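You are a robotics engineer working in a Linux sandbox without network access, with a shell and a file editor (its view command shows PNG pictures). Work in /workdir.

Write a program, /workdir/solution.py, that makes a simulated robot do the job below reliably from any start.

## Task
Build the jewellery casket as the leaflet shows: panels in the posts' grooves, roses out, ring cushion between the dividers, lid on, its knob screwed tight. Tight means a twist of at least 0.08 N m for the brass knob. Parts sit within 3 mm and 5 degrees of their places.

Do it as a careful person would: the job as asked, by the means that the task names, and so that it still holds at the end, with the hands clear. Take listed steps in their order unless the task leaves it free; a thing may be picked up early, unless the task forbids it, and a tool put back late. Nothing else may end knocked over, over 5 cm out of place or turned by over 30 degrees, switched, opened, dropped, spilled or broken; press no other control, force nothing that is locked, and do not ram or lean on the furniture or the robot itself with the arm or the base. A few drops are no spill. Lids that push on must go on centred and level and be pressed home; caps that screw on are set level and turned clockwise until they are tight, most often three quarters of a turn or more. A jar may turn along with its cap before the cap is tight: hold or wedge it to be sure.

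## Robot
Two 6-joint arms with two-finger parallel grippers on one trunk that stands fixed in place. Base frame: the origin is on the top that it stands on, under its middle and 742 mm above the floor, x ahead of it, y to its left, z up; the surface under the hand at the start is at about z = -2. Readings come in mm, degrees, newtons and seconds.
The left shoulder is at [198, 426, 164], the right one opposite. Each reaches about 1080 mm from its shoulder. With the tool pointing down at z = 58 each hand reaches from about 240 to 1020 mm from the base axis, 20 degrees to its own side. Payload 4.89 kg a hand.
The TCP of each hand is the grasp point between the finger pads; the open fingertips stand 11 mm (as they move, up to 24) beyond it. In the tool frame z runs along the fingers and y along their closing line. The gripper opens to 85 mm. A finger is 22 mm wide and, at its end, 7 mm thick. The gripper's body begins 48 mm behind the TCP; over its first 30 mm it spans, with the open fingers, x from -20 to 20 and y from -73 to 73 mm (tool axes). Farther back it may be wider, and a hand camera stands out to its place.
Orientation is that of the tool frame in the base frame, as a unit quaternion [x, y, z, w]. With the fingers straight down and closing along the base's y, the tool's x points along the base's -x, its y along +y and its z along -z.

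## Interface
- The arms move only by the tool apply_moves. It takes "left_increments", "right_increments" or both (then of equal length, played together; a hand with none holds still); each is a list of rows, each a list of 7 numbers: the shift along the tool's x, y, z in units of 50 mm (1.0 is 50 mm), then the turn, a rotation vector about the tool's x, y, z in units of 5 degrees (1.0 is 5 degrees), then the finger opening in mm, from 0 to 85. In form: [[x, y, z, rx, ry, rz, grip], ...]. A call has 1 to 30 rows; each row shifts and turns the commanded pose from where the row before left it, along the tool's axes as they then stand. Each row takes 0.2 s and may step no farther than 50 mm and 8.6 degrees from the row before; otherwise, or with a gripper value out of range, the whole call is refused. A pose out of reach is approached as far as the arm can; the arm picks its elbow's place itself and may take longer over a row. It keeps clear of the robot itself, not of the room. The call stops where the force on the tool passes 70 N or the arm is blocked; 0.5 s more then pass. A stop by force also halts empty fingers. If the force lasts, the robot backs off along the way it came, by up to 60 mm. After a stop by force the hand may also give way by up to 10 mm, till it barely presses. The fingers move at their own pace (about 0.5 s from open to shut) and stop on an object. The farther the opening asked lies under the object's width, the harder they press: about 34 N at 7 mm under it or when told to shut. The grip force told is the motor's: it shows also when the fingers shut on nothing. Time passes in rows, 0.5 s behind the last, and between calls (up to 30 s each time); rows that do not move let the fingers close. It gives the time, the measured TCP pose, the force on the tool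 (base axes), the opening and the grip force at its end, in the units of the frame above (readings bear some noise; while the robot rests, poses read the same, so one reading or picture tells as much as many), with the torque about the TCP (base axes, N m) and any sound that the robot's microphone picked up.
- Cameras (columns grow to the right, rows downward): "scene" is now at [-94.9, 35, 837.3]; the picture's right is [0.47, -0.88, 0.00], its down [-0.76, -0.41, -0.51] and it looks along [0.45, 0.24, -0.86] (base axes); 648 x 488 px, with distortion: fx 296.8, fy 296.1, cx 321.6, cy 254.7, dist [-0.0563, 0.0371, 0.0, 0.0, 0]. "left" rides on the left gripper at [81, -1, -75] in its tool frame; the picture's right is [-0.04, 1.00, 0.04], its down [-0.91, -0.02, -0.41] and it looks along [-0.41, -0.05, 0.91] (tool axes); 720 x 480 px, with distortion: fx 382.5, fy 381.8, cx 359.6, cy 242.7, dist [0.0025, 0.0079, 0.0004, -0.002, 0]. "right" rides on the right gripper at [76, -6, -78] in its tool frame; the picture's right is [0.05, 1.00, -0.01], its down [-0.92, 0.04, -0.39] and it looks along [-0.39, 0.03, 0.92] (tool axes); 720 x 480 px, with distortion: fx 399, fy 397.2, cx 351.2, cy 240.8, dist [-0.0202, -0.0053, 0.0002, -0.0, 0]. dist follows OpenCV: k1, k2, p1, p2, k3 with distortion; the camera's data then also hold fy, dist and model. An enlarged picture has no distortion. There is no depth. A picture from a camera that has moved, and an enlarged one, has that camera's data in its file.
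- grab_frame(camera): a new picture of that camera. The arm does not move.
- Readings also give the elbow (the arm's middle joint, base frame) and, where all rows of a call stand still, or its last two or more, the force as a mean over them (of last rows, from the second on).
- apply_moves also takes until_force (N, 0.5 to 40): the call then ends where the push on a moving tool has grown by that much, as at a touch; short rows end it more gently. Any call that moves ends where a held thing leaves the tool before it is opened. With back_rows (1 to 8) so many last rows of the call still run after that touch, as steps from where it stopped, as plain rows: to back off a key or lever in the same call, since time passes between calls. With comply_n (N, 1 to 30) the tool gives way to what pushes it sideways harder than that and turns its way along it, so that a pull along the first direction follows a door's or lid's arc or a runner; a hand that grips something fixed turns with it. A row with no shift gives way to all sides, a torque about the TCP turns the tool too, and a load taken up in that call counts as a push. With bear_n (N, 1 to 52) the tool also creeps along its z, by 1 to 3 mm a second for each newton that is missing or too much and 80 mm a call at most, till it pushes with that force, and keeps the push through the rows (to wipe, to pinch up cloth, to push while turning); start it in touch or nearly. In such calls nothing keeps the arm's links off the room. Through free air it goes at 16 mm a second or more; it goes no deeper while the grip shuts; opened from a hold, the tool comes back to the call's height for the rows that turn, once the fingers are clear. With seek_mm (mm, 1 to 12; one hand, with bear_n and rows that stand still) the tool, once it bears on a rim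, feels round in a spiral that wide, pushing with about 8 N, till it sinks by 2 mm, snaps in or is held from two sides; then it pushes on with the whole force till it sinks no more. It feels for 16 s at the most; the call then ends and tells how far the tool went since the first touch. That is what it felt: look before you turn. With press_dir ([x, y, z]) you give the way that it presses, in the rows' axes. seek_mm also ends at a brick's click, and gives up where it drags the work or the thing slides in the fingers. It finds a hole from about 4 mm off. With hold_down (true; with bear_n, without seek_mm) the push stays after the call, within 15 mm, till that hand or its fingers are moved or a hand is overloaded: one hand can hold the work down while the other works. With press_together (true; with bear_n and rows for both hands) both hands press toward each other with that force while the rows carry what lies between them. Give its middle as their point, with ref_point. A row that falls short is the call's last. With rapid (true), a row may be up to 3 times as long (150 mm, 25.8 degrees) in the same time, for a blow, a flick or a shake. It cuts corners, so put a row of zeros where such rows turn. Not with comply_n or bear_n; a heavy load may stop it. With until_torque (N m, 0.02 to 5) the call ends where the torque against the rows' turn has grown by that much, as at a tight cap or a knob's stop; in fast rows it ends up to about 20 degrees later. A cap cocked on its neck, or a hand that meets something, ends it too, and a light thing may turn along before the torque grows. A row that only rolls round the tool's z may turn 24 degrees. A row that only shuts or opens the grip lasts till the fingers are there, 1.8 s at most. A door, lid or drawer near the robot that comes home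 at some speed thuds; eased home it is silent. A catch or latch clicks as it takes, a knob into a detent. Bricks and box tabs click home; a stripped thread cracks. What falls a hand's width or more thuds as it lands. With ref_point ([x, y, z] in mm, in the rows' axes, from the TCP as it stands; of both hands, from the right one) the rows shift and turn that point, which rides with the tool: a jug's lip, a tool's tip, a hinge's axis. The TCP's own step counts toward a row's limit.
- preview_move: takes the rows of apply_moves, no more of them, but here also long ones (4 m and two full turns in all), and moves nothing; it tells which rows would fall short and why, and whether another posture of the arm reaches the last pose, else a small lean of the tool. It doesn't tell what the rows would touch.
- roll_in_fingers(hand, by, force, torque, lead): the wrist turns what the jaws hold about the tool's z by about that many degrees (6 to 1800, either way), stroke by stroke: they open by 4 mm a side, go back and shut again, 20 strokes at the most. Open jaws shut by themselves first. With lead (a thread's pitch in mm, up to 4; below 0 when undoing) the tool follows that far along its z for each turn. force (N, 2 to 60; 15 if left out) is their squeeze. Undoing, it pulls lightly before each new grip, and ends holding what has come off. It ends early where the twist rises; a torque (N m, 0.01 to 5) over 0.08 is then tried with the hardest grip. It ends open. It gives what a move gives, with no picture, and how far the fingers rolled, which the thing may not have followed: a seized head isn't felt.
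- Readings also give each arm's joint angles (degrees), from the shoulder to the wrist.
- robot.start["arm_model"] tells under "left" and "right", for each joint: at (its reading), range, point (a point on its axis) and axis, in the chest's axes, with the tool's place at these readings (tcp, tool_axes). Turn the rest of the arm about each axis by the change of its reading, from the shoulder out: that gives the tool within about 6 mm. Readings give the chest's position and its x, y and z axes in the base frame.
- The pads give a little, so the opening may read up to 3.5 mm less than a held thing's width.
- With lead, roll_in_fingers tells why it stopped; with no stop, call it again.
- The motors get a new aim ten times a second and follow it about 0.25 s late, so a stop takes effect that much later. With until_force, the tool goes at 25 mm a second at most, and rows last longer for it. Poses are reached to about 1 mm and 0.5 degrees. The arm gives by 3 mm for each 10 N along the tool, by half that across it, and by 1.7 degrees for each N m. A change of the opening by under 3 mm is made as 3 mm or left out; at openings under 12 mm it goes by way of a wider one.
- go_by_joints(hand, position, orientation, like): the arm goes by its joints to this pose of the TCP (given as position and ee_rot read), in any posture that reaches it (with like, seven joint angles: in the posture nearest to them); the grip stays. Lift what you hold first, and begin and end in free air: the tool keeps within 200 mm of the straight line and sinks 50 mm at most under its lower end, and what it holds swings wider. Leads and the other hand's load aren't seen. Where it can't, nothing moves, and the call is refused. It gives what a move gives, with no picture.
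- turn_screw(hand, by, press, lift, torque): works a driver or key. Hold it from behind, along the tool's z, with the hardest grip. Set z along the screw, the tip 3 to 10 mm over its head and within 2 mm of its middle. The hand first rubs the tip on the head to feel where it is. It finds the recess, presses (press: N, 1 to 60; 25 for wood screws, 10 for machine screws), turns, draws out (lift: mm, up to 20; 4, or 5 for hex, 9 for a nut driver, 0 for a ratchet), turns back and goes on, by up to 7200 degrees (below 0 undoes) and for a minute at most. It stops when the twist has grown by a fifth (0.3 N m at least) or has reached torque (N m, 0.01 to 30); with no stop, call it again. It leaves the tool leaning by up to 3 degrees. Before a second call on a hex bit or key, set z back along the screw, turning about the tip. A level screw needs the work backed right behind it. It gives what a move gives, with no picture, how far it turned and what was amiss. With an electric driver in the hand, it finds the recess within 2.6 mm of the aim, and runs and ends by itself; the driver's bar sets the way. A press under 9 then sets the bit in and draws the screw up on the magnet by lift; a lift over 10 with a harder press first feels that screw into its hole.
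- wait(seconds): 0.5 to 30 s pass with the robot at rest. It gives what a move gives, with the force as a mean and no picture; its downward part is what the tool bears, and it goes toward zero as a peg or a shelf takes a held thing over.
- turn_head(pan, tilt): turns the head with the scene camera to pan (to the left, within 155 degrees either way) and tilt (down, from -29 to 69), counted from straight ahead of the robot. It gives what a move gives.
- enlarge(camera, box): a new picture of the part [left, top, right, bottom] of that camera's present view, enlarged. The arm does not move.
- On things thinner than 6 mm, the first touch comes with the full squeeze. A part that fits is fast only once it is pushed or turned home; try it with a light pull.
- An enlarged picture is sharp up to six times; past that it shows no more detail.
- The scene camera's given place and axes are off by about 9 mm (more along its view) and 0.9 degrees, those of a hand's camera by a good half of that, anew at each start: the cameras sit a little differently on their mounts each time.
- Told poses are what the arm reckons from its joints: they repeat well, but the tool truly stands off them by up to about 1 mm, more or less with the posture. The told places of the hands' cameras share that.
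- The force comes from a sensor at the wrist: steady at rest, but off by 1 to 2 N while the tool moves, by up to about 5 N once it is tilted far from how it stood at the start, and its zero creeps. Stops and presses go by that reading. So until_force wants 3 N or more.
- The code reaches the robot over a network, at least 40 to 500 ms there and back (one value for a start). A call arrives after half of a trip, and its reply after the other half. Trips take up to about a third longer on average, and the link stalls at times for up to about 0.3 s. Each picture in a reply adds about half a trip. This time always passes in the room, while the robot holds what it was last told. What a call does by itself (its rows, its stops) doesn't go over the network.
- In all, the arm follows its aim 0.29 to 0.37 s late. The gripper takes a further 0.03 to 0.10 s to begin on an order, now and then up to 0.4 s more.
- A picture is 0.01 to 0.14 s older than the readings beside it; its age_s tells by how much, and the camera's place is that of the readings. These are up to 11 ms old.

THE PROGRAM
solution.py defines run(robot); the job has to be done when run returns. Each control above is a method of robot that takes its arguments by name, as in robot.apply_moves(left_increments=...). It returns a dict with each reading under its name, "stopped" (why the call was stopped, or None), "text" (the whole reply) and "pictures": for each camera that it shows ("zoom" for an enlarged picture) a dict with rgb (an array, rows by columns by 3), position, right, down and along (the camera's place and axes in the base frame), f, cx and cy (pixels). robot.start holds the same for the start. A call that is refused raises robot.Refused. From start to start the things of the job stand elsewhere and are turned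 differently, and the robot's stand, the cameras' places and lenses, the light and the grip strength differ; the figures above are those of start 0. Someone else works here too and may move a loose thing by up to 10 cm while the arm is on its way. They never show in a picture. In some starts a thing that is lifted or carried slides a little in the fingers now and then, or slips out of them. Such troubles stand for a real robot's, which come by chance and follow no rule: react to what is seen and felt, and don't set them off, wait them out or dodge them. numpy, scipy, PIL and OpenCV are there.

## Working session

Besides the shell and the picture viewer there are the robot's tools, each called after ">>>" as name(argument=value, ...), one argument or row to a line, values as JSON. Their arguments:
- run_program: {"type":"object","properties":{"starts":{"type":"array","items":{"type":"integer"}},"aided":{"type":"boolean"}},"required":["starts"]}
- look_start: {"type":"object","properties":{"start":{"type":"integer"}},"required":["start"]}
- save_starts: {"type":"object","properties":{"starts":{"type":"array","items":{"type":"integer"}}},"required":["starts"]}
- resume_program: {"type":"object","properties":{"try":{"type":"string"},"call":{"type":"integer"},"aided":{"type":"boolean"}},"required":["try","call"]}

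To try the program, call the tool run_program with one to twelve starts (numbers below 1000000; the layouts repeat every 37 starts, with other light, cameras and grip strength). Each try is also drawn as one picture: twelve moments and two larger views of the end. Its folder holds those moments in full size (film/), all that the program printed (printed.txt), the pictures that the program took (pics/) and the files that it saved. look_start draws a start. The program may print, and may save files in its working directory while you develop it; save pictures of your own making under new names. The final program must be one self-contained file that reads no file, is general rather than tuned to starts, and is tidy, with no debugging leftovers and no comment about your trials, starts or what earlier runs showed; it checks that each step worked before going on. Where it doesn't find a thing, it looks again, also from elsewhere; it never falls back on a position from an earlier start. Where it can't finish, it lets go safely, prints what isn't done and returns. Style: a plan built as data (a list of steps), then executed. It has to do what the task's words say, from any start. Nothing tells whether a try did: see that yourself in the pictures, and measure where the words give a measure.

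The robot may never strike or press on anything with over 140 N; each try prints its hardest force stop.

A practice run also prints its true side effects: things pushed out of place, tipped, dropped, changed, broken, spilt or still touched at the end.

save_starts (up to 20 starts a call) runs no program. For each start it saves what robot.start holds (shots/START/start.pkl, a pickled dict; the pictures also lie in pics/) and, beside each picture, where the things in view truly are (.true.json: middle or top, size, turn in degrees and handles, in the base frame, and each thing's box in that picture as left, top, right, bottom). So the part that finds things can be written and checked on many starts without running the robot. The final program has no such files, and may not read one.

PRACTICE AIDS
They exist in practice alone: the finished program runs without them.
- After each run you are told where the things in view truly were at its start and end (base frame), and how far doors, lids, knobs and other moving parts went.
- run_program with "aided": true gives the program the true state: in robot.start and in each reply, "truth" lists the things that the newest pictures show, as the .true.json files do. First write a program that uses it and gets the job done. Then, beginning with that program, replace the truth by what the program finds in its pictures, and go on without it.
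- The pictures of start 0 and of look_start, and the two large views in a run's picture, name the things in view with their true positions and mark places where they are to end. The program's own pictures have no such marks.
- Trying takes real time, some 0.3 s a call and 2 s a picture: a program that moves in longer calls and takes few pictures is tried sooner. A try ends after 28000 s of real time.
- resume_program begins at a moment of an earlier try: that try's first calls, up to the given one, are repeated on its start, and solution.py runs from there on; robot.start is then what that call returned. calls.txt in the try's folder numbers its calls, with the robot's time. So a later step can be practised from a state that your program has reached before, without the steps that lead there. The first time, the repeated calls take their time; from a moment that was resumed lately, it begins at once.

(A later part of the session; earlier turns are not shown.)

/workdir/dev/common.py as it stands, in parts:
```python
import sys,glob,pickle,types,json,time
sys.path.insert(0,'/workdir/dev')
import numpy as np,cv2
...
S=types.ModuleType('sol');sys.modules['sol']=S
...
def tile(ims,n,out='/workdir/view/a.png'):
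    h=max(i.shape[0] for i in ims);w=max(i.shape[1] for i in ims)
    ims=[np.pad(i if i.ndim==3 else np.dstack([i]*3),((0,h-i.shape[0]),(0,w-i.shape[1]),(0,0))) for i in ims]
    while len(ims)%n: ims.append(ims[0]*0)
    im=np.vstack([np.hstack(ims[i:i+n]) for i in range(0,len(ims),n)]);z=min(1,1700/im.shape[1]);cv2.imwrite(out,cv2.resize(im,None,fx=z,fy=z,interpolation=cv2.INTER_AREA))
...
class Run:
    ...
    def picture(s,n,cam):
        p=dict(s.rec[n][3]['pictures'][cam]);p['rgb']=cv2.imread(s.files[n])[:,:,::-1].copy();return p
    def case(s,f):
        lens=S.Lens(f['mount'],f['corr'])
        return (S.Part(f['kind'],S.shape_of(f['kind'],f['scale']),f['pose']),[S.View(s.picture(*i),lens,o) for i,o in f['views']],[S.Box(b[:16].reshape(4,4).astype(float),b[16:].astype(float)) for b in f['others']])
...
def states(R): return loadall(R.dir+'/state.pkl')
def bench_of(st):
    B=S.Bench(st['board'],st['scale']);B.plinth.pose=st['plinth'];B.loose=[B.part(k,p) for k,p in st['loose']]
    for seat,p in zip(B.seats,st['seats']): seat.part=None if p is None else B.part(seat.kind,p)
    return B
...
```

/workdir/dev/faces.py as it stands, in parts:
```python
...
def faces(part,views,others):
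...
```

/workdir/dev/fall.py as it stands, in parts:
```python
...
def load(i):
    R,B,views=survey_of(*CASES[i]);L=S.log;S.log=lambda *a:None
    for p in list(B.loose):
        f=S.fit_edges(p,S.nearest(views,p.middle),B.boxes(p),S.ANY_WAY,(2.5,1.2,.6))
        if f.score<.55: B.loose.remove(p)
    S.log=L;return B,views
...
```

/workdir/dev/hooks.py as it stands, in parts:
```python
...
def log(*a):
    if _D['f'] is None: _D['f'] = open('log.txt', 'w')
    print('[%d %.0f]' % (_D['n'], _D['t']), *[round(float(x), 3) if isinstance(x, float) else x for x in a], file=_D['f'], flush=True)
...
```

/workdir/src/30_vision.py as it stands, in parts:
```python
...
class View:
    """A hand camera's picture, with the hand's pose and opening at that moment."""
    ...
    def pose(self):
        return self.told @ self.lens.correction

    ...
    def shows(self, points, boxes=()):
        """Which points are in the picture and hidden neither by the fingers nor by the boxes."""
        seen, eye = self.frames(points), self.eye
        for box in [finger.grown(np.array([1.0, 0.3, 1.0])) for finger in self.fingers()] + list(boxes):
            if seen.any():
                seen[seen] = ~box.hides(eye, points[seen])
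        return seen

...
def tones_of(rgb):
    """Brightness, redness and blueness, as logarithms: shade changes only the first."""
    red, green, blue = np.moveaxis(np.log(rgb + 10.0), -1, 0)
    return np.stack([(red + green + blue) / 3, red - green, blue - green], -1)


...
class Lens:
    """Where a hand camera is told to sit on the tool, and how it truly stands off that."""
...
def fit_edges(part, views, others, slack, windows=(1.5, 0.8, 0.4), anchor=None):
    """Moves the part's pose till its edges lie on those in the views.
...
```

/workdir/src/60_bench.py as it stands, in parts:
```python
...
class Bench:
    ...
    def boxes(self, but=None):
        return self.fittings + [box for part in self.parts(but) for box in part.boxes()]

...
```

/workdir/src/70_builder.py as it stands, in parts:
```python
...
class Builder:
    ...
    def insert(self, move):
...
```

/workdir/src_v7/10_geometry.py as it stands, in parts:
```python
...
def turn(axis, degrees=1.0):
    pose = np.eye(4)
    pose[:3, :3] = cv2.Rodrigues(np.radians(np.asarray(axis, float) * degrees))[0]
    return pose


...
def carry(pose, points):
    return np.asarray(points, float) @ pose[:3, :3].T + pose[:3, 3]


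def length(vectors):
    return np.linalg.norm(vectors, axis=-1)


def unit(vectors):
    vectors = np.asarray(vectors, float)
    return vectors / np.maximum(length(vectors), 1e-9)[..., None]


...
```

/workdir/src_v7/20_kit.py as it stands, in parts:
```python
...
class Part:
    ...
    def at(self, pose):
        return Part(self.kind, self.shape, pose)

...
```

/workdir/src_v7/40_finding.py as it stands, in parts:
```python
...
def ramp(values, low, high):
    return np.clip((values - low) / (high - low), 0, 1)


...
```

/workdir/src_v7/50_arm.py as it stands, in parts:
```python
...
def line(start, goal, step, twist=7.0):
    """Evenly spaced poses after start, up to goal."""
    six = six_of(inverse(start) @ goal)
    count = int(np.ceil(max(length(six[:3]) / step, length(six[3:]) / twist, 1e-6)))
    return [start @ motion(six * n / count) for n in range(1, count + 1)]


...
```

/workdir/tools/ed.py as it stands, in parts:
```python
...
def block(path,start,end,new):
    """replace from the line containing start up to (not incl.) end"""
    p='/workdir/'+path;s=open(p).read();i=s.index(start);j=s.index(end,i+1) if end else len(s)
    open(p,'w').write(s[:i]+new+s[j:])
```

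View /workdir/view/a.png

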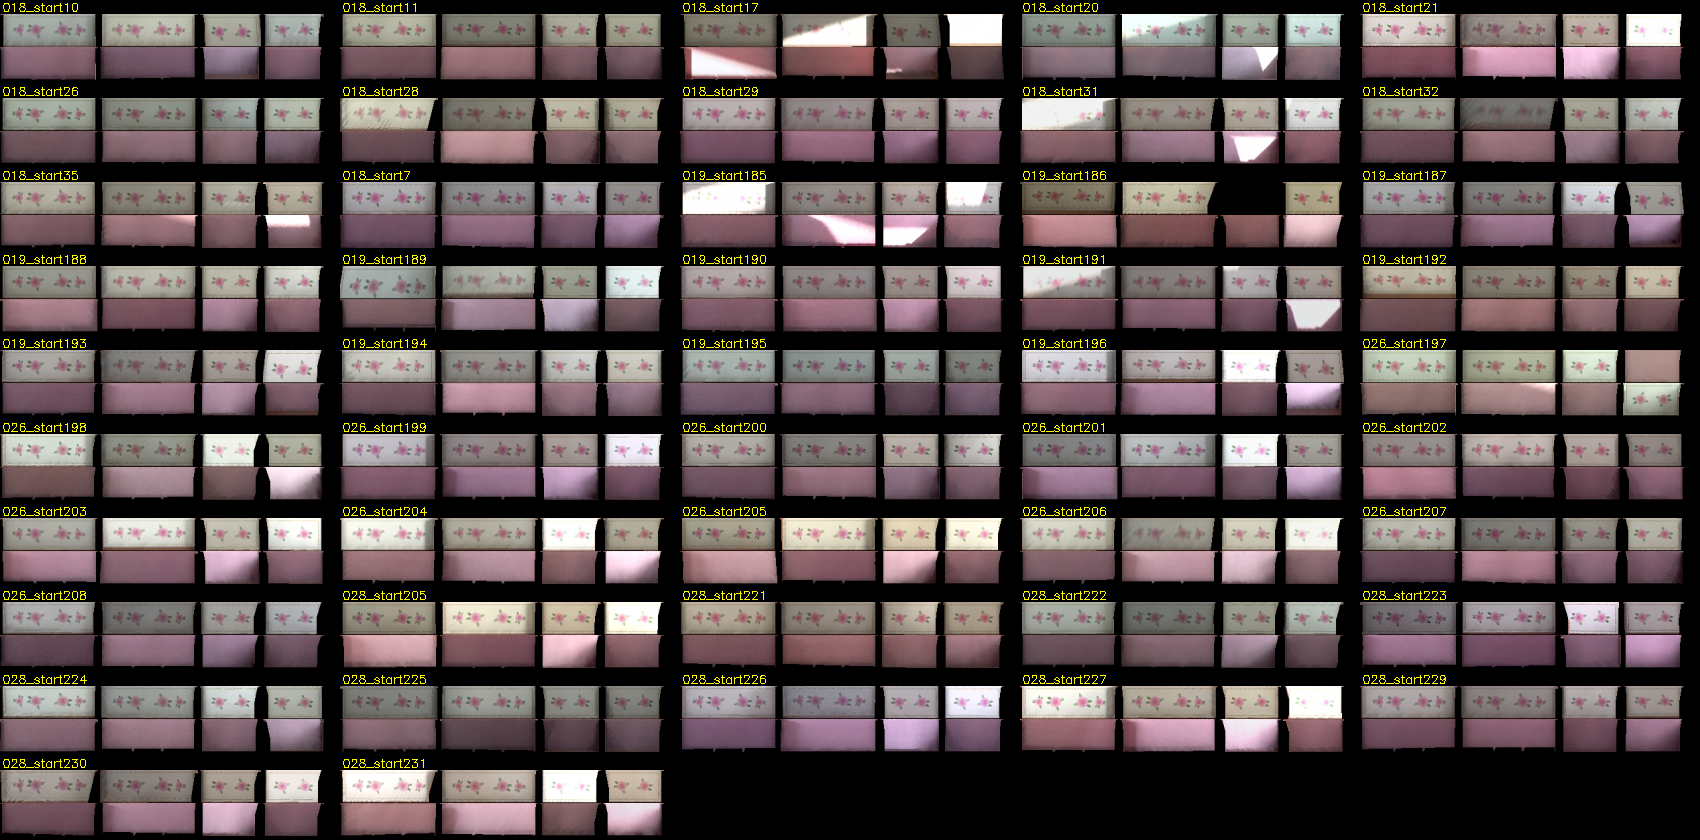

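```bash
cd /workdir/dev && cat > rose1.py <<'EOF'
from common import *
from scipy import ndimage
rows=pickle.load(open('/tmp/faces.pkl','rb'))
# truth: +1 side has roses except the wrong panel in 197
def sign(name,tag,kind,pose):
    if name!='026_start197' or kind!='short panel': return 1
    same=[r for r in rows if r[:3]==(name,tag,kind)]
    if tag!='survey': return -1 if same[1][3] is pose else 1
    p=[r for r in rows if r[:3]==(name,'pick',kind)][1][3]
    return -1 if S.length((p-pose)[:2,3])<5 else 1
def feats(f,s1=2.5,s2=7,sat=225):
    t=f['tones'].astype(float);ok=f['seen']&(f['facing']>.2)&(f['rgb'].max(-1)<sat)
    ok=ndimage.binary_erosion(ok,iterations=2)
    ok[:12]=ok[38:]=False;ok[:,:10]=ok[:,-10:]=False
    cover=ok.sum()/(26*(ok.shape[1]-20))
    if cover<.03: return None
    p=t[...,1]+t[...,2]
    bl=lambda s:ndimage.gaussian_filter(p*ok,s)/np.maximum(ndimage.gaussian_filter(ok*1.,s),1e-6)
    d=(bl(s1)-bl(s2))[ok]
    return cover,d.std(),np.percentile(p[ok],40),float(f['facing'][ok].mean())
if __name__=='__main__':
    import matplotlib; matplotlib.use('Agg')
EOF
python - <<'EOF'
import sys;sys.path.insert(0,'/workdir/dev')
from rose1 import *
ims=[]
for s1,s2 in((1.5,6),(2.5,7)):
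  for tag in('survey','pick','look'):
    im=np.full((420,540,3),255,np.uint8);cv2.putText(im,f'{tag} {s1} {s2}',(5,20),0,.6,(0,0,0),1)
    for y in np.arange(0,.14,.02): cv2.line(im,(0,int(410-y*3000)),(540,int(410-y*3000)),(220,220,220));cv2.putText(im,'%.2f'%y,(0,int(410-y*3000)),0,.35,(0,0,0))
    for r in rows:
        if r[1]!=tag: continue
        sg=sign(*r[:4])
        for f in r[4]:
            if x:=feats(f,s1,s2): cv2.circle(im,(int(25+x[0]*480+np.random.rand()*25*(x[0]>.99)),int(410-x[1]*3000)),2,(0,0,255) if f['side']*sg>0 else (255,0,0),-1)
    ims.append(im)
tile(ims,3)
EOF
```

```text
(no output)
```

View /workdir/view/a.png

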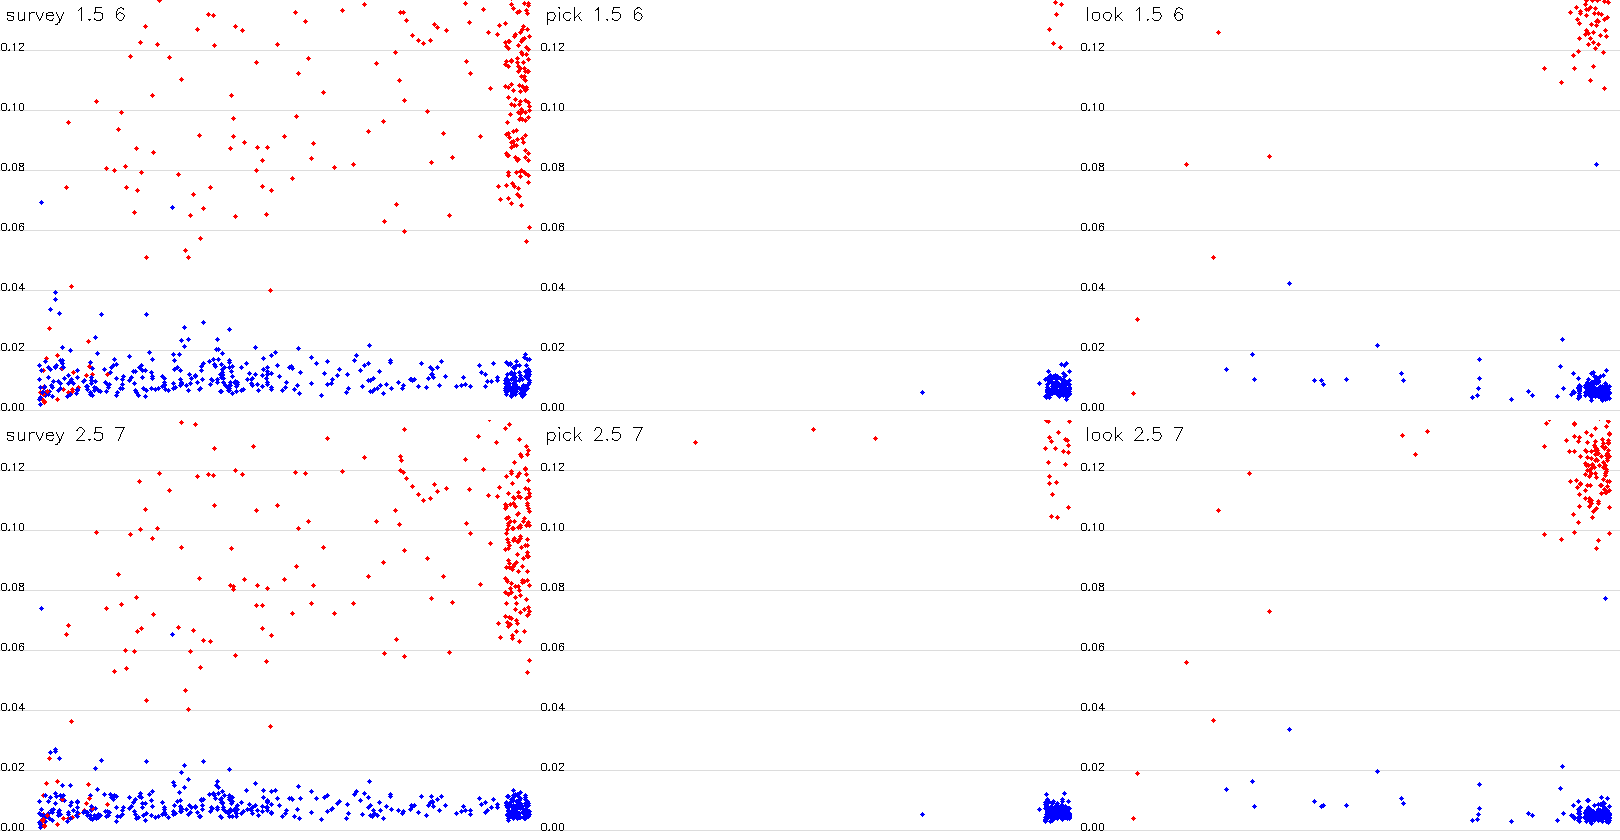

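```bash
cd /workdir && python - <<'EOF'
import sys; sys.path.insert(0,'/workdir/tools')
from ed import *
block('src/40_finding.py','def rose_side(part, views, others):','def fit_any_turn',
'''def rose_side(part, views, others):
    """Above zero if the panel's +y face is the one mottled with roses, and not the plain lining.

    One good view counts about one; what the sun bleaches counts nothing."""
    size, evidence = part.size, 0.0
    x, z = np.meshgrid(np.arange(10 - size[0] / 2, size[0] / 2 - 10), np.arange(12, size[2] - 12))
    for side, view in itertools.product((1, -1), views):
        points = carry(part.pose, np.dstack([x, np.full(x.shape, side * (size[1] / 2 + 0.2)), z]))
        colours, facing = view.colours(points), unit(view.eye - points) @ part.pose[:3, 1] * side > 0.2
        seen = ndimage.minimum_filter(facing & view.shows(points, others) & (colours.max(-1) < 225), 5)
        if seen.mean() > 0.1:
            pink = tones_of(colours)[..., 1:].sum(-1) * seen
            fine, broad = (ndimage.gaussian_filter(pink, blur)[seen] / ndimage.gaussian_filter(1.0 * seen, blur)[seen]
                           for blur in (2.5, 7))
            evidence += side * ramp(seen.mean(), 0.1, 0.6) * np.clip(np.log(np.std(fine - broad) / 0.035), -1.3, 1.3)
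    return evidence


''')
EOF
cd dev && cat > rose2.py <<'EOF'
from common import *
from multiprocessing import Pool
S.log=lambda *a:None
def one(name):
    out=[]
    try: R=Run(name);sts=states(R)
    except Exception: return out
    if not sts[0].get('views'): return out
    lens=S.Lens(*sts[0]['arm'][:2]);views=[S.View(R.picture(*i),lens,o) for i,o in sts[0]['views']];B=bench_of(sts[1])
    for p in B.loose:
        if p.kind in S.PANELS: out.append(('survey',S.rose_side(p,views,B.boxes(p)),name))
    for f in R.fits:
        if f['tag'] in('look_over.measure','pick.measure') and len(f['views'])==2 and f['kind'] in S.PANELS+('post',):
            part,views,others=R.case(f);part.pose=f['out']
            if f['kind']=='post':
                s=[S.fit_edges(part.at(part.pose@S.turn(S.Z,y)),views,others,S.SEATED,(.5,)).score for y in(0,90,180,270)]
                out.append(('post '+f['tag'][:4]+('F' if part.fallen else ''),s[0]-max(s[1:]),name))
            else: out.append((f['tag'][:4],S.rose_side(part,views,others),name))
    return out
if __name__=='__main__':
    cv2.setNumThreads(1)
    names=[d.split('/')[-1] for r in('018','019','026','028') for d in sorted(glob.glob(f'/workdir/runs/{r}_start*'))]
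    with Pool(2) as p: rows=sum(p.map(one,names),[])
    for t in sorted({r[0] for r in rows}):
        v=sorted((round(float(r[1]),2),r[2]) for r in rows if r[0]==t);print(t,len(v),v[len(v)//2][0],v[:7])
EOF
OMP_NUM_THREADS=1 timeout 560 python rose2.py
```

```text
look 188 2.58 [(-2.58, '026_start197'), (0.54, '019_start191'), (1.14, '018_start17'), (1.29, '019_start189'), (1.3, '018_start17'), (1.3, '018_start21'), (1.3, '018_start21')]
pick 196 1.3 [(-1.22, '026_start197'), (0.41, '019_start196'), (0.99, '018_start21'), (0.99, '026_start208'), (1.07, '018_start32'), (1.07, '019_start196'), (1.13, '018_start17')]
post look 188 0.1 [(0.06, '019_start190'), (0.06, '026_start204'), (0.07, '018_start17'), (0.07, '018_start17'), (0.07, '018_start20'), (0.07, '018_start21'), (0.07, '018_start31')]
post pick 194 0.08 [(0.04, '028_start221'), (0.05, '018_start17'), (0.05, '018_start20'), (0.05, '018_start26'), (0.05, '018_start32'), (0.05, '018_start32'), (0.05, '019_start196')]
post pickF 16 0.1 [(-0.01, '018_start28'), (0.02, '019_start189'), (0.02, '019_start196'), (0.02, '028_start221'), (0.04, '018_start35'), (0.06, '019_start189'), (0.07, '018_start20')]
survey 188 2.86 [(-1.53, '026_start197'), (0.0, '026_start205'), (0.0, '028_start205'), (0.5, '026_start203'), (0.52, '018_start21'), (0.52, '028_start227'), (0.56, '019_start189')]
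```

```bash
cd /workdir && ls && wc -l src/* && cat src/60_bench.py
```

```text
dev
pics
runs
shots
solution.py
solution_027_final.py.txt
src
src_v1
src_v2
src_v3
src_v4
src_v5
src_v6
src_v7
start0
tools
view
   166 src/10_geometry.py
   237 src/20_kit.py
   208 src/30_vision.py
   223 src/40_finding.py
   122 src/45_fallen.py
   204 src/50_arm.py
   485 src/60_bench.py
   564 src/70_builder.py
  2209 total
# ---------------------------------------------------------------------------- planning

@dataclass
class Handling:
    """How a kind of part is held. Of each list, the first choice is the best."""
    width: float       # what the fingers span
    yaws: tuple        # headings of the tool's x on the part
    depths: tuple      # how far the fingertips reach below the part's top
    slides: tuple      # shifts of the fingers along the tool's x
    pitches: tuple     # leans of the tool about its closing line
    spares: tuple      # how much wider than the part the fingers open
    tops: tuple = ((0, 0, 0),)    # the turns that bring other faces of the part to the top


@dataclass
class Joint:
    """How a kind of part goes into its seat."""
    guides: tuple      # the kinds of part that set its place along its x and along its y
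    play: tuple        # how far off it may be along these and still go in
    entry: float       # how far it sinks from the seat's mouth
    above: float       # the height over the seat from which it comes down
    touch: float       # the force that tells that it has missed the mouth
    lead: float = 0    # how much lower one end is held, so that it goes in first


def both_ways(*values):
    return (0,) + tuple(sign * value for value in values for sign in (1, -1))


ALL_ROUND = tuple(range(0, 360, 30))
HANDLING = {
    "post": Handling(17.8, (0, 90, 180, 270), (24,), both_ways(4, 8), both_ways(8, 15, 30, 45), (16, 9)),
    "long panel": Handling(3.9, (0, 180), (28, 20, 14, 9), both_ways(15, 30, 45), both_ways(15, 30), (14, 9)),
    "short panel": Handling(3.9, (0, 180), (28, 20, 14, 9), both_ways(13, 26), both_ways(15, 30), (14, 9)),
    "divider": Handling(3.9, (0, 180), (18, 14, 10), both_ways(13, 26), both_ways(15, 30), (14, 9)),
    "cushion": Handling(36.6, (90, 270), (10,), (0,), both_ways(8, 15, 30), (14, 9)),
    "lid": Handling(STUD, ALL_ROUND, (-0.8,), (0,), (0,), (12,)),
    "knob": Handling(23.8, ALL_ROUND, (15,), (0,), both_ways(15, 30), (16, 9)),
}
FACES, FLANKS = ((90, 0, 0), (-90, 0, 0)), ((0, 90, 0), (0, -90, 0))
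OFF_CENTRE = both_ways(12, 24, 36)[1:]
RESCUE = {    # further ways to hold a part that has fallen
    "post": Handling(17.8, (0, 90, 180, 270), (24, 16, 34, 44), both_ways(4, 8, 12),
                     both_ways(*range(30, 106, 15)), (14, 7)),
    "long panel": Handling(49.5, (0, 180), (8, 5, 4, 3), both_ways(15, 30, 45, 60), both_ways(15, 30), (12, 7), FACES),
    "short panel": Handling(49.5, (0, 180), (8, 5, 4, 3), OFF_CENTRE, both_ways(15, 30), (12, 7), FACES),
    "divider": Handling(33.7, (0, 180), (8, 5, 4, 3), OFF_CENTRE, both_ways(15, 30), (12, 7), FACES),
    "cushion": Handling(29.5, (90, 270), (18, 12), (22, -22, 34, -34), both_ways(15, 30), (14, 9), FLANKS),
}
JOINTS = {
    "post": Joint(("plinth", "plinth"), (0.5, 0.5), TENON_LENGTH, 35, 3.5),
    "long panel": Joint(("post", "post"), (0.9, 0.5), 49.6, 72, 2.0, 5.0),
    "short panel": Joint(("post", "post"), (0.8, 0.5), 49.6, 72, 2.5, 5.0),
    "divider": Joint(("long panel", "plinth"), (1.2, 0.35), 6.3, 64, 2.5, 3.0),
    "cushion": Joint(("divider", "long panel"), (1.2, 1.5), 27.4, 58, 3.0),
    "lid": Joint(("short panel", "long panel"), (0.8, 0.8), LID_PLUG, 30, 2.5),
    "knob": Joint(("lid", "lid"), (0.5, 0.5), STUD_LENGTH, 30, 3.0),
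}
EASY, DETOUR = 9.5, 4.0    # a cost that is not worth bettering, and the cost of one more move
HOVER = 4.0    # how high a part that is laid down may still be when a fingertip meets the board
PAD = 11.0    # from the fingertips to the middle of what the pads hold
HAND_POINTS = np.vstack([box.skin(14) for box in HAND_BOXES])


@cache
def hand_points(opening):
    return np.vstack([HAND_POINTS] + [box.skin(6) for box in finger_boxes(opening)])


@dataclass
class Grasp:
    pose: np.ndarray    # of the tool, in the part's frame
    width: float
    opening: float
    pitch: float
    cost: float


def knob_grasps(knob):
    """The ways to hold a fallen knob across its head; the farther in on the pads, the better."""
    width, head = knob.size[0], shift(z=(KNOB_PROFILE[3][1] + KNOB_PROFILE[4][1]) / 2 * knob.shape.scale)
    ground, finger = carry(knob.pose, knob.shape.edges[:, :3])[:, 2].min(), finger_boxes(width)[0].corners()
    for yaw, pitch in itertools.product(ALL_ROUND, range(-165, 181, 15)):
        way = head @ turn(Z, yaw) @ turn(X, 180) @ turn(Y, pitch)
        _, slope, rise = (knob.pose @ way)[2, :3]
        if abs(slope) > 0.3 or rise > -0.42:
            continue
        for bite, slide, spare in itertools.product((9, 7, 5.5, 4.5), both_ways(3, 6), (14, 7)):
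            pose = way @ shift(slide, 0, bite - tip_reach(width))
            if carry(knob.pose @ pose, finger)[:, 2].min() > ground:
                cost = abs(pitch) / 60 + 1.2 * max(9 - bite, abs(slide) - 2) + (14 - spare) / 8
                yield Grasp(pose, width, width + spare, pitch, cost)


def grasps_of(part):
    if part.kind == "knob" and part.fallen:
        yield from knob_grasps(part)
        return
    for how in [HANDLING[part.kind]] + ([RESCUE[part.kind]] if part.fallen else []):
        width = how.width * part.shape.scale
        tops = [shift(z=part.size[2] / 2) @ way @ shift(z=abs(way[:3, 2] @ part.size) / 2)
                for way in map(turn, how.tops)]
        for top, yaw, depth, slide, pitch in itertools.product(tops, how.yaws, how.depths, how.slides, how.pitches):
            pad = top @ turn(Z, yaw) @ shift(slide, 0, PAD - depth * part.shape.scale) @ turn(X, 180)
            pose = pad @ turn(Y, pitch) @ shift(z=PAD - tip_reach(width))
            cost = abs(pitch) / (20 if part.fallen else 10) + abs(slide) / 15 + 5 * abs(1 - depth / how.depths[0])
            for spare in how.spares:
                yield Grasp(pose, width, width + spare, pitch, cost + (how.spares[0] - spare) / 8)


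@dataclass(eq=False)
class Seat:
    """A place in the casket: the poses that are right for it, in the plinth's frame, and its part."""
    kind: str
    poses: list
    part: Part = None
    former: Part = None    # the part as it sat here before it was missed


class Mouth:
    """Where an opening may lie, sideways of where it was seen, as the pecks at it have shown."""
    GRID = np.stack(np.meshgrid(*[np.linspace(-3, 3, 61)] * 2), -1)

    def __init__(self, play):
        self.play = play
        self.belief = (1 + length(self.GRID) ** 2 / 0.6) ** -2.5

    def admits(self, offset):
        return ramp(self.play - np.abs(self.GRID - offset), -0.15, 0.15).prod(-1)

    def learn(self, offset, entered):
        chance = 0.01 + 0.9 * self.admits(offset)
        self.belief *= chance if entered else 1 - chance
        self.belief /= self.belief.sum()

    def best(self):
        odds = cv2.filter2D(self.belief, -1, self.admits(0), borderType=cv2.BORDER_CONSTANT)
        return self.GRID[np.unravel_index(odds.argmax(), odds.shape)]


@dataclass
class Move:
    """Takes a part to the goal pose: its seat, or with no seat a free spot where it stands upright."""
    part: Part
    grasp: Grasp
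    goal: np.ndarray
    seat: Seat
    cost: float

    def __lt__(self, other):
        return self.cost < other.cost


class Bench:
    """What is known of the work board and the things on it."""

    def __init__(self, board, scale):
        self.board, self.scale, self.front = board, scale, heading(-board[:3, 1])
        self.shapes = {kind: shape_of(kind, scale) for kind in SIZE}
        self.plinth = self.part("plinth", board)
        self.seats = [Seat(kind, poses) for kind in HANDLING for poses in seats_of(kind, self.scale)]
        self.loose, self.lost = [], []    # the parts yet to be put in; those that went missing
        self.missed = []    # the tool poses for a grip to which the hand did not get
        self.fittings = [Box(board @ shift(x * self.scale, y * self.scale), np.array([w / 2, d / 2, h]) * self.scale)
                         for x, y, w, d, h in FITTINGS]
        self.middle = board @ shift(*np.multiply(BOARD_MIDDLE, self.scale))
        self.half = np.multiply(BOARD, self.scale / 2)
        leaflet = self.middle @ shift(0, self.half[1] + 14, -BOARD_THICKNESS) @ turn(X, -25)
        self.surroundings = [Box.between((-900, -900, -100), (900, 900, -BOARD_THICKNESS)).moved(board),
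                             Box.between((*-self.half, -100), (*self.half, 0)).moved(self.middle),
                             Box.between((-340, 0, 0), (340, 150, 305)).moved(leaflet)]

    def part(self, kind, pose=None):
        return Part(kind, self.shapes[kind], pose)

    def placed(self, *kinds):
        return [seat.part for seat in self.seats if seat.part and seat.kind in (kinds or HANDLING)]

    def free_seats(self, kind):
        return [seat for seat in self.seats if seat.kind == kind and not seat.part]

    def parts(self, but=None):
        return [part for part in [self.plinth] + self.placed() + self.loose if part is not but]

    def boxes(self, but=None):
        return self.fittings + [box for part in self.parts(but) for box in part.boxes()]

    def place_in(self, seat, pose):
        """Of the poses that are right for the seat, the one that is nearest to this pose."""
        return min(self.plinth.pose @ seat.poses, key=lambda right: apart(right, pose)[1])

    def seat_under(self, part):
        """The free seat that the part has entered, or None."""
        for seat in self.free_seats(part.kind):
            right = self.place_in(seat, part.pose)
            offset = part.middle - part.at(right).middle
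            if length(offset[:2]) < 5 and -4 < offset[2] < JOINTS[part.kind].entry and apart(right, part.pose)[1] < 20:
                return seat
        return None

    def book(self, part):
        """Books the part as in place if it is; the knob need only stand on its stud."""
        if seat := self.seat_under(part):
            right = self.place_in(seat, part.pose)
            offset, angle = part.middle - part.at(right).middle, apart(right, part.pose)[1]
            log("INSPECT", part.kind, six_of(inverse(right) @ part.pose))  #DEV
            if part.tilt < 6 if part.kind == "knob" else length(offset) < 2.7 and angle < 4.5:
                seat.part = part
                self.loose.remove(part)
        return part not in self.loose

    def missing(self, kind):
        return len(self.free_seats(kind)) - sum(part.kind == kind for part in self.loose)

    def track(self, views, starts, windows):
        """Follows the casket if it has been pushed: from these starts, its edges are fitted as one."""
        casket = Shape(self.scale)
        for part in [self.plinth] + self.placed():
            casket.add(part.shape, inverse(self.plinth.pose) @ part.pose)
        others = [box for part in self.loose for box in part.boxes()]
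        fit = max(fit_edges(Part("plinth", casket, start), views, others, LEVEL, windows) for start in starts)
        log("track %.2f" % fit.score, six_of(inverse(self.plinth.pose) @ fit.pose))  #DEV
        if fit.score > 0.35:
            self.move_casket(fit.pose)

    def update(self, views):
        """Brings all up to date by views of the whole board."""
        pushed = find_plinth(Chart(self.plinth.pose, (460, 400), 2.0), views, self.scale)
        self.track(views, [self.plinth.pose] + ([] if pushed is None else [pushed]), (4.0, 2.0, 1.0, 0.5))
        self.recall_seats(views)
        for part in list(self.loose):
            if not self.confirm(part, views, 0.55):
                self.forget(part)
        self.search(views)
        if not any(map(self.missing, HANDLING)) and not any(part.fallen for part in self.loose):
            self.check_seats(views)

    def confirm(self, part, views, least):
        """Whether the part is seen about where it was; if so, its pose is brought up to date."""
        fit = fit_edges(part, nearest(views, part.middle), self.boxes(part), ANY_WAY, (2.5, 1.2, 0.6))
        log("recheck", part.kind, "%.2f %.2f" % (fit.score, fit.ends), six_of(inverse(part.pose) @ fit.pose))  #DEV
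        if seen := fit.score > least and fit.ends > 0.75 * fit.score:
            part.pose = fit.pose
        return seen

    def recall_seats(self, views):
        """Takes up the parts again that were missed in their seats, but are seen there after all."""
        for seat in self.seats:
            if seat.former and not seat.part and self.confirm(seat.former, views, 0.6):
                self.loose = [part for part in self.loose
                              if part.kind != seat.kind or self.seat_under(part) not in (None, seat)] + [seat.former]
                seat.former = None

    def check_seats(self, views):
        """Frees the seats that are seen to have lost their parts."""
        for seat in self.seats:
            if seat.part in (self.placed("lid", "knob") or self.placed()):
                near, others = nearest(views, seat.part.middle), self.boxes(seat.part)
                if sum(view.shows(seat.part.top[None], others)[0] for view in near) >= 3:
                    fit = fit_edges(seat.part, near, others, ANY_WAY, (2.5, 1.2, 0.6))
                    log("reseat", seat.kind, "%.2f" % fit.score)  #DEV
                    if fit.score < 0.52:
                        self.lost.append(seat.part)
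                        seat.part, seat.former = None, seat.part

    def forget(self, part):
        self.loose.remove(part)
        self.lost.append(part)

    def search(self, views):
        """Finds the missing parts: first those that stand on the board, then the others."""
        if self.missing("lid"):
            chart = Chart(raised(self.middle, LID_REST), (800, 440), 2.0)
            if (pose := find_lid(chart, views, self.scale, self.plinth.boxes())) is not None:
                fit = fit_edges(self.part("lid", pose), views, (), ANY_WAY, (4.0, 2.0, 1.0, 0.5))
                log("lid", P(fit.pose), fit.score)  #DEV
                if fit.score > 0.55:
                    self.loose.append(self.part("lid", fit.pose))
        chart = Chart(self.middle @ shift(y=-25), 2 * self.half + (140, 80))
        for kind in ("cushion", "post", "long panel", "short panel", "divider", "knob"):
            if count := self.missing(kind):
                known = [box for part in self.parts() for box in part.boxes()]
                self.loose += find_standing(chart, views, self.part(kind), count, known)
        if any(map(self.missing, HANDLING)):
            self.find_fallen(chart, views)
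        for part in self.loose:
            if part.kind in BOARDS + ("cushion",):
                part.pose = self.right_way_round(part, views)
            if part.kind == "knob" and part.fallen:
                part.pose = frame(part.pose[:3, 3], part.pose[:3, 2], Z)

    def find_fallen(self, chart, views):
        sketches = [Sketch(view) for view in views]
        region = Box.between((0, 0, -BOARD_THICKNESS), (*chart.cells, 100)).moved(chart.pose)
        edges = edges_in_space(sketches, region, self.boxes() + self.surroundings[2:])
        guesses = []
        for kind in filter(self.missing, HANDLING):
            candidates = fallen_guesses(self.part(kind), chart, sketches, edges)
            guesses += itertools.islice((each for each in candidates if self.credible(each, views)), 36)
        while guesses:
            others = self.boxes()
            fits = [fit_any_turn(guess, nearest(views, guess.middle), others, ANY_WAY, (3.0, 1.5, 0.7))
                    for guess in guesses]
            ranked = sorted(zip(fits, guesses), key=lambda pair: -pair[0].score - pair[1].size[0] / 600)
            guesses = [guess.at(fit.pose) for fit, guess in ranked
                       if fit.score > 0.5 and self.credible(guess.at(fit.pose), views)]
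            log("fallen", [(g.kind, round(float(f.score), 2), g.at(f.pose).middle.round().astype(int).tolist(), round(g.at(f.pose).tilt)) for f, g in ranked if self.credible(g.at(f.pose), views)][:1])  #DEV
            self.loose += guesses[:1]
            guesses = [guess for guess in guesses[1:] if self.missing(guess.kind) and self.credible(guess, views)]

    def credible(self, part, views):
        """Whether the part has room and support where it is thought to lie, and the board does not show there."""
        body, boxes, near = part.body.moved(part.pose), self.boxes(), nearest(views, part.middle)
        core = Box(body.pose, np.maximum(body.half - 3.5, 0.1)).skin(6)
        room = np.min([box.distance(core) for box in boxes], 0)
        if room.min() < -0.5 or np.median(room) < 1.2 or core[:, 2].min() < self.board[2, 3] - BOARD_THICKNESS:
            return False
        if not self.overhang(part.middle) and clearance(part.hull().skin(6), boxes + self.surroundings) > 6:
            return False
        colour, least = (brassy, 0.6) if part.kind == "knob" else (unlike_board, 0.8)
        return (colour_at(core, near, colour).mean() > least
                and sum(view.shows(core, boxes).mean() for view in near) > 1)

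    def right_way_round(self, part, views):
        """Of the poses with the same outline: one with the roses where they are seen, and
        upright or else least turned from how the part last stood."""
        middle = shift(z=part.size[2] / 2)
        poses = part.pose @ middle @ FLIPS @ inverse(middle)
        if part.kind in PANELS:
            poses = poses[int(rose_side(part, views, self.boxes(part)) < 0)::2]
        lost = [other for other in self.lost if other.kind == part.kind and other.tilt < 45 < part.tilt < 135]
        if not lost:
            return max(poses, key=lambda pose: pose[2, 2])
        last = min(lost, key=lambda other: length((other.middle - part.middle)[:2]))
        return min(poses, key=lambda pose: apart(last.pose, pose)[1])

    def guide(self, kind, point):
        """The nearest part of this kind in the casket, and the pose that is right for it."""
        if kind == "plinth":
            return self.plinth, self.plinth.pose
        seats = [seat for seat in self.seats if seat.kind == kind]
        seat = min(seats, key=lambda seat: length(seat.part.middle - point))
        return seat.part, self.place_in(seat, seat.part.pose)

    def contacts(self, move):
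        """The corners of the part's foot at the seat's mouth, each with an axis and its guide there."""
        joint = JOINTS[move.part.kind]
        corners = np.c_[SQUARE * move.part.size[:2] / 2, np.full(4, joint.entry * self.scale)]
        return [(corner, axis, *self.guide(kind, carry(move.goal, corner)))
                for axis, kind in zip((X, Y), joint.guides) for corner in corners]

    def fitting_pose(self, move):
        """The pose in the seat that lies midway between the guides as they stand."""
        goal, rows, offsets = self.place_in(move.seat, move.goal), [], []
        for corner, axis, guide, right in self.contacts(move):
            offsets.append((carry(inverse(goal) @ guide.pose @ inverse(right) @ goal, corner) - corner) @ axis)
            rows.append([*axis[:2], np.radians(np.cross(corner, axis)[2])])
        x, y, yaw = np.linalg.lstsq(rows, offsets, rcond=None)[0]
        log("fitting", x, y, yaw, np.array(offsets))  #DEV
        return goal @ shift(x, y) @ turn(Z, yaw)

    def move_casket(self, pose):
        change = pose @ inverse(self.plinth.pose)
        for part in [self.plinth] + self.placed():
            part.pose = trued(change @ part.pose)

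    def overhang(self, point):
        """How far a point lies beyond the board's rim, where unknown things may stand."""
        return max(0, (np.abs(carry(inverse(self.middle), point)[:2]) - self.half).max())

    def awkwardness(self, arm, tool, opening, obstacles):
        """The cost of bringing the hand down to this pose; infinite if it cannot be done."""
        if tool[2, 2] > -0.2 or abs(tool[2, 1]) > 0.78 or not all(arm.reaches(raised(tool, up)) for up in (0, 90)):
            return np.inf
        points = [carry(backed(tool, up), hand_points(round(opening))) for up in (-1, 15)]
        room = clearance(np.vstack(points), obstacles, 6.0)
        if room < 0:
            return np.inf
        camera = carry(tool, (108, 0, -62))
        cramped = max(0, 270 - length((camera - arm.shoulder)[:2]))
        return ((6 - room) ** 2 / 6 + cramped / 40 + (self.overhang(camera) + self.overhang(carry(tool, -150 * Z))) / 25
                + abs(arm.roll(tool)) / 300 + angle_between(tool[:3, 2], -Z) ** 2 / 1500)

    def picks(self, arm, part, others=()):
        """The better grasps by which the part can be taken from where it is, the best first."""
        obstacles = self.boxes(part) + self.surroundings + list(others)
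        grasps, least, doubtful = [], np.inf, False
        for grasp in sorted(grasps_of(part), key=lambda grasp: grasp.cost):
            if grasp.cost > least + (6 if part.fallen else 2.5):
                break
            tool = part.pose @ grasp.pose
            grasp.cost += 8 * abs(tool[2, 1]) + self.awkwardness(arm, tool, grasp.opening, obstacles)
            grasp.cost += 2 * sum(np.less(apart(tool, pose), (12, 12)).all() for pose in self.missed)
            if grasp.cost == np.inf:
                continue
            if (grasp.cost < least or doubtful) and not arm.can_reach(tool):
                doubtful = True
            else:
                least = min(least, grasp.cost)
                grasps.append(grasp)
        return sorted(grasps, key=lambda grasp: grasp.cost)

    def moves_to_seat(self, arm, part, grasps):
        obstacles = self.boxes(part) + self.surroundings
        short = {"cushion": 14, "lid": 2}.get(part.kind, 0)
        steepest = {"post": 30, "knob": 0}.get(part.kind, 15)
        for grasp in [grasp for grasp in grasps if abs(grasp.pitch) <= steepest][:24]:
            for seat in self.free_seats(part.kind):
                for goal in self.plinth.pose @ seat.poses:
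                    tool = raised(goal @ grasp.pose, short)
                    swing = abs(arm.roll(tool) - arm.roll(part.pose @ grasp.pose))
                    outward = length(carry(inverse(self.plinth.pose) @ tool, 80 * X)[:2])
                    cost = self.awkwardness(arm, tool, grasp.width + 10, obstacles)
                    yield Move(part, grasp, goal, seat, grasp.cost + cost + swing / 400 + outward / 100)

    def free_spots(self, arm, part):
        """The roomiest places on the board within easy reach, some way apart."""
        grid = np.array(list(itertools.product(*[np.arange(25 - half, half - 25, 10) for half in self.half], [0])))
        places = carry(self.middle, grid)
        room = np.min([box.distance(places + 5 * Z) for box in self.boxes(part)], 0)
        rim = (self.half - np.abs(grid[:, :2])).min(1)
        effort = arm.strain(places) / 25 + length(places - part.middle) / 80
        merit = np.minimum(room, 50) + np.minimum(rim, 70) / 2 - effort
        spots = []
        for index in np.argsort(-merit):
            if room[index] > 20 and all(length(places[index] - spot) > 28 for spot in spots):
                spots.append(places[index])
        return spots[:20]

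    def moves_aside(self, arm, part, grasps, rest=np.eye(4)):
        """For each pose in which the part can rest like this on a free spot, the best move there."""
        things, skin = self.boxes(part), part.at(np.eye(4)).hull().skin(8)
        ways = {}
        for grasp in grasps:
            tool = rest @ grasp.pose
            if abs(tool[2, 1]) < 0.1 and carry(tool, hand_points(round(grasp.opening)))[:, 2].min() > 1.5:
                ways.setdefault(tuple(tool[:3, :3].round(1).flat), grasp)
        for spot, yaw in itertools.product(self.free_spots(arm, part) if ways else (), ALL_ROUND):
            goal = shift(*spot) @ turn(Z, heading(self.board[:3, 0]) + yaw) @ rest
            if clearance(carry(goal, skin), things) < 12 or any(map(self.overhang, part.at(goal).hull().corners())):
                continue
            moves = []
            for grasp in list(ways.values())[:5]:
                cost = self.awkwardness(arm, goal @ grasp.pose, grasp.opening, things + self.surroundings)
                moves.append(Move(part, grasp, goal, None, grasp.cost + cost))
            yield min(moves)

    def plan(self, arm, parts):
        """The best move of one of these parts: to a seat, or else to where it can be gripped anew."""
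        picks = [(part, grasps) for part in parts if (grasps := self.picks(arm, part))]
        for planner in (self.moves_to_seat, self.moves_aside):
            if move := best_of(arm, [move for part, grasps in picks for move in planner(arm, part, grasps)]):
                return move
        raise Trouble("there is no room to grip the " + parts[0].kind)

    def way_up(self, arm, part, detours=2):
        """The first of the moves that stand a post or the knob up with ease, or None.

        It may first be laid on its side elsewhere, and before that be taken upside down to where this can be done."""
        grasps = self.picks(arm, part)
        direct = best_of(arm, self.moves_aside(arm, part, grasps))
        limit = direct.cost - DETOUR if direct else np.inf
        side = shift(-part.size[2] / 2, 0, part.size[0] / 2 + HOVER) @ turn(Y, 90)
        upside_down = shift(z=part.size[2] + HOVER) @ turn(X, 180)
        choices = [side @ turn(Z, roll) for roll in HANDLING[part.kind].yaws], [upside_down]
        for further, rests in enumerate(choices[:detours] if limit > EASY else ()):
            tried = []
            for move in sorted(move for rest in rests for move in self.moves_aside(arm, part, grasps, rest)):
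                laid = part.at(raised(move.goal, -HOVER))
                if len(tried) == 10 or move.cost >= limit:
                    break
                if all(length(laid.top - top) > 15 for top in tried) and best_of(arm, [move]):
                    tried.append(laid.top)
                    if (onward := self.way_up(arm, laid, further)) and onward.cost < limit:
                        return move
        return direct


def best_of(arm, moves):
    """The cheapest of the moves that the arm can make, or None."""
    for move in sorted(moves)[:40]:
        ends = (pose @ move.grasp.pose for pose in (move.part.pose, move.goal))
        if move.cost < np.inf and all(map(arm.can_reach, ends)):
            return move
    return None
```

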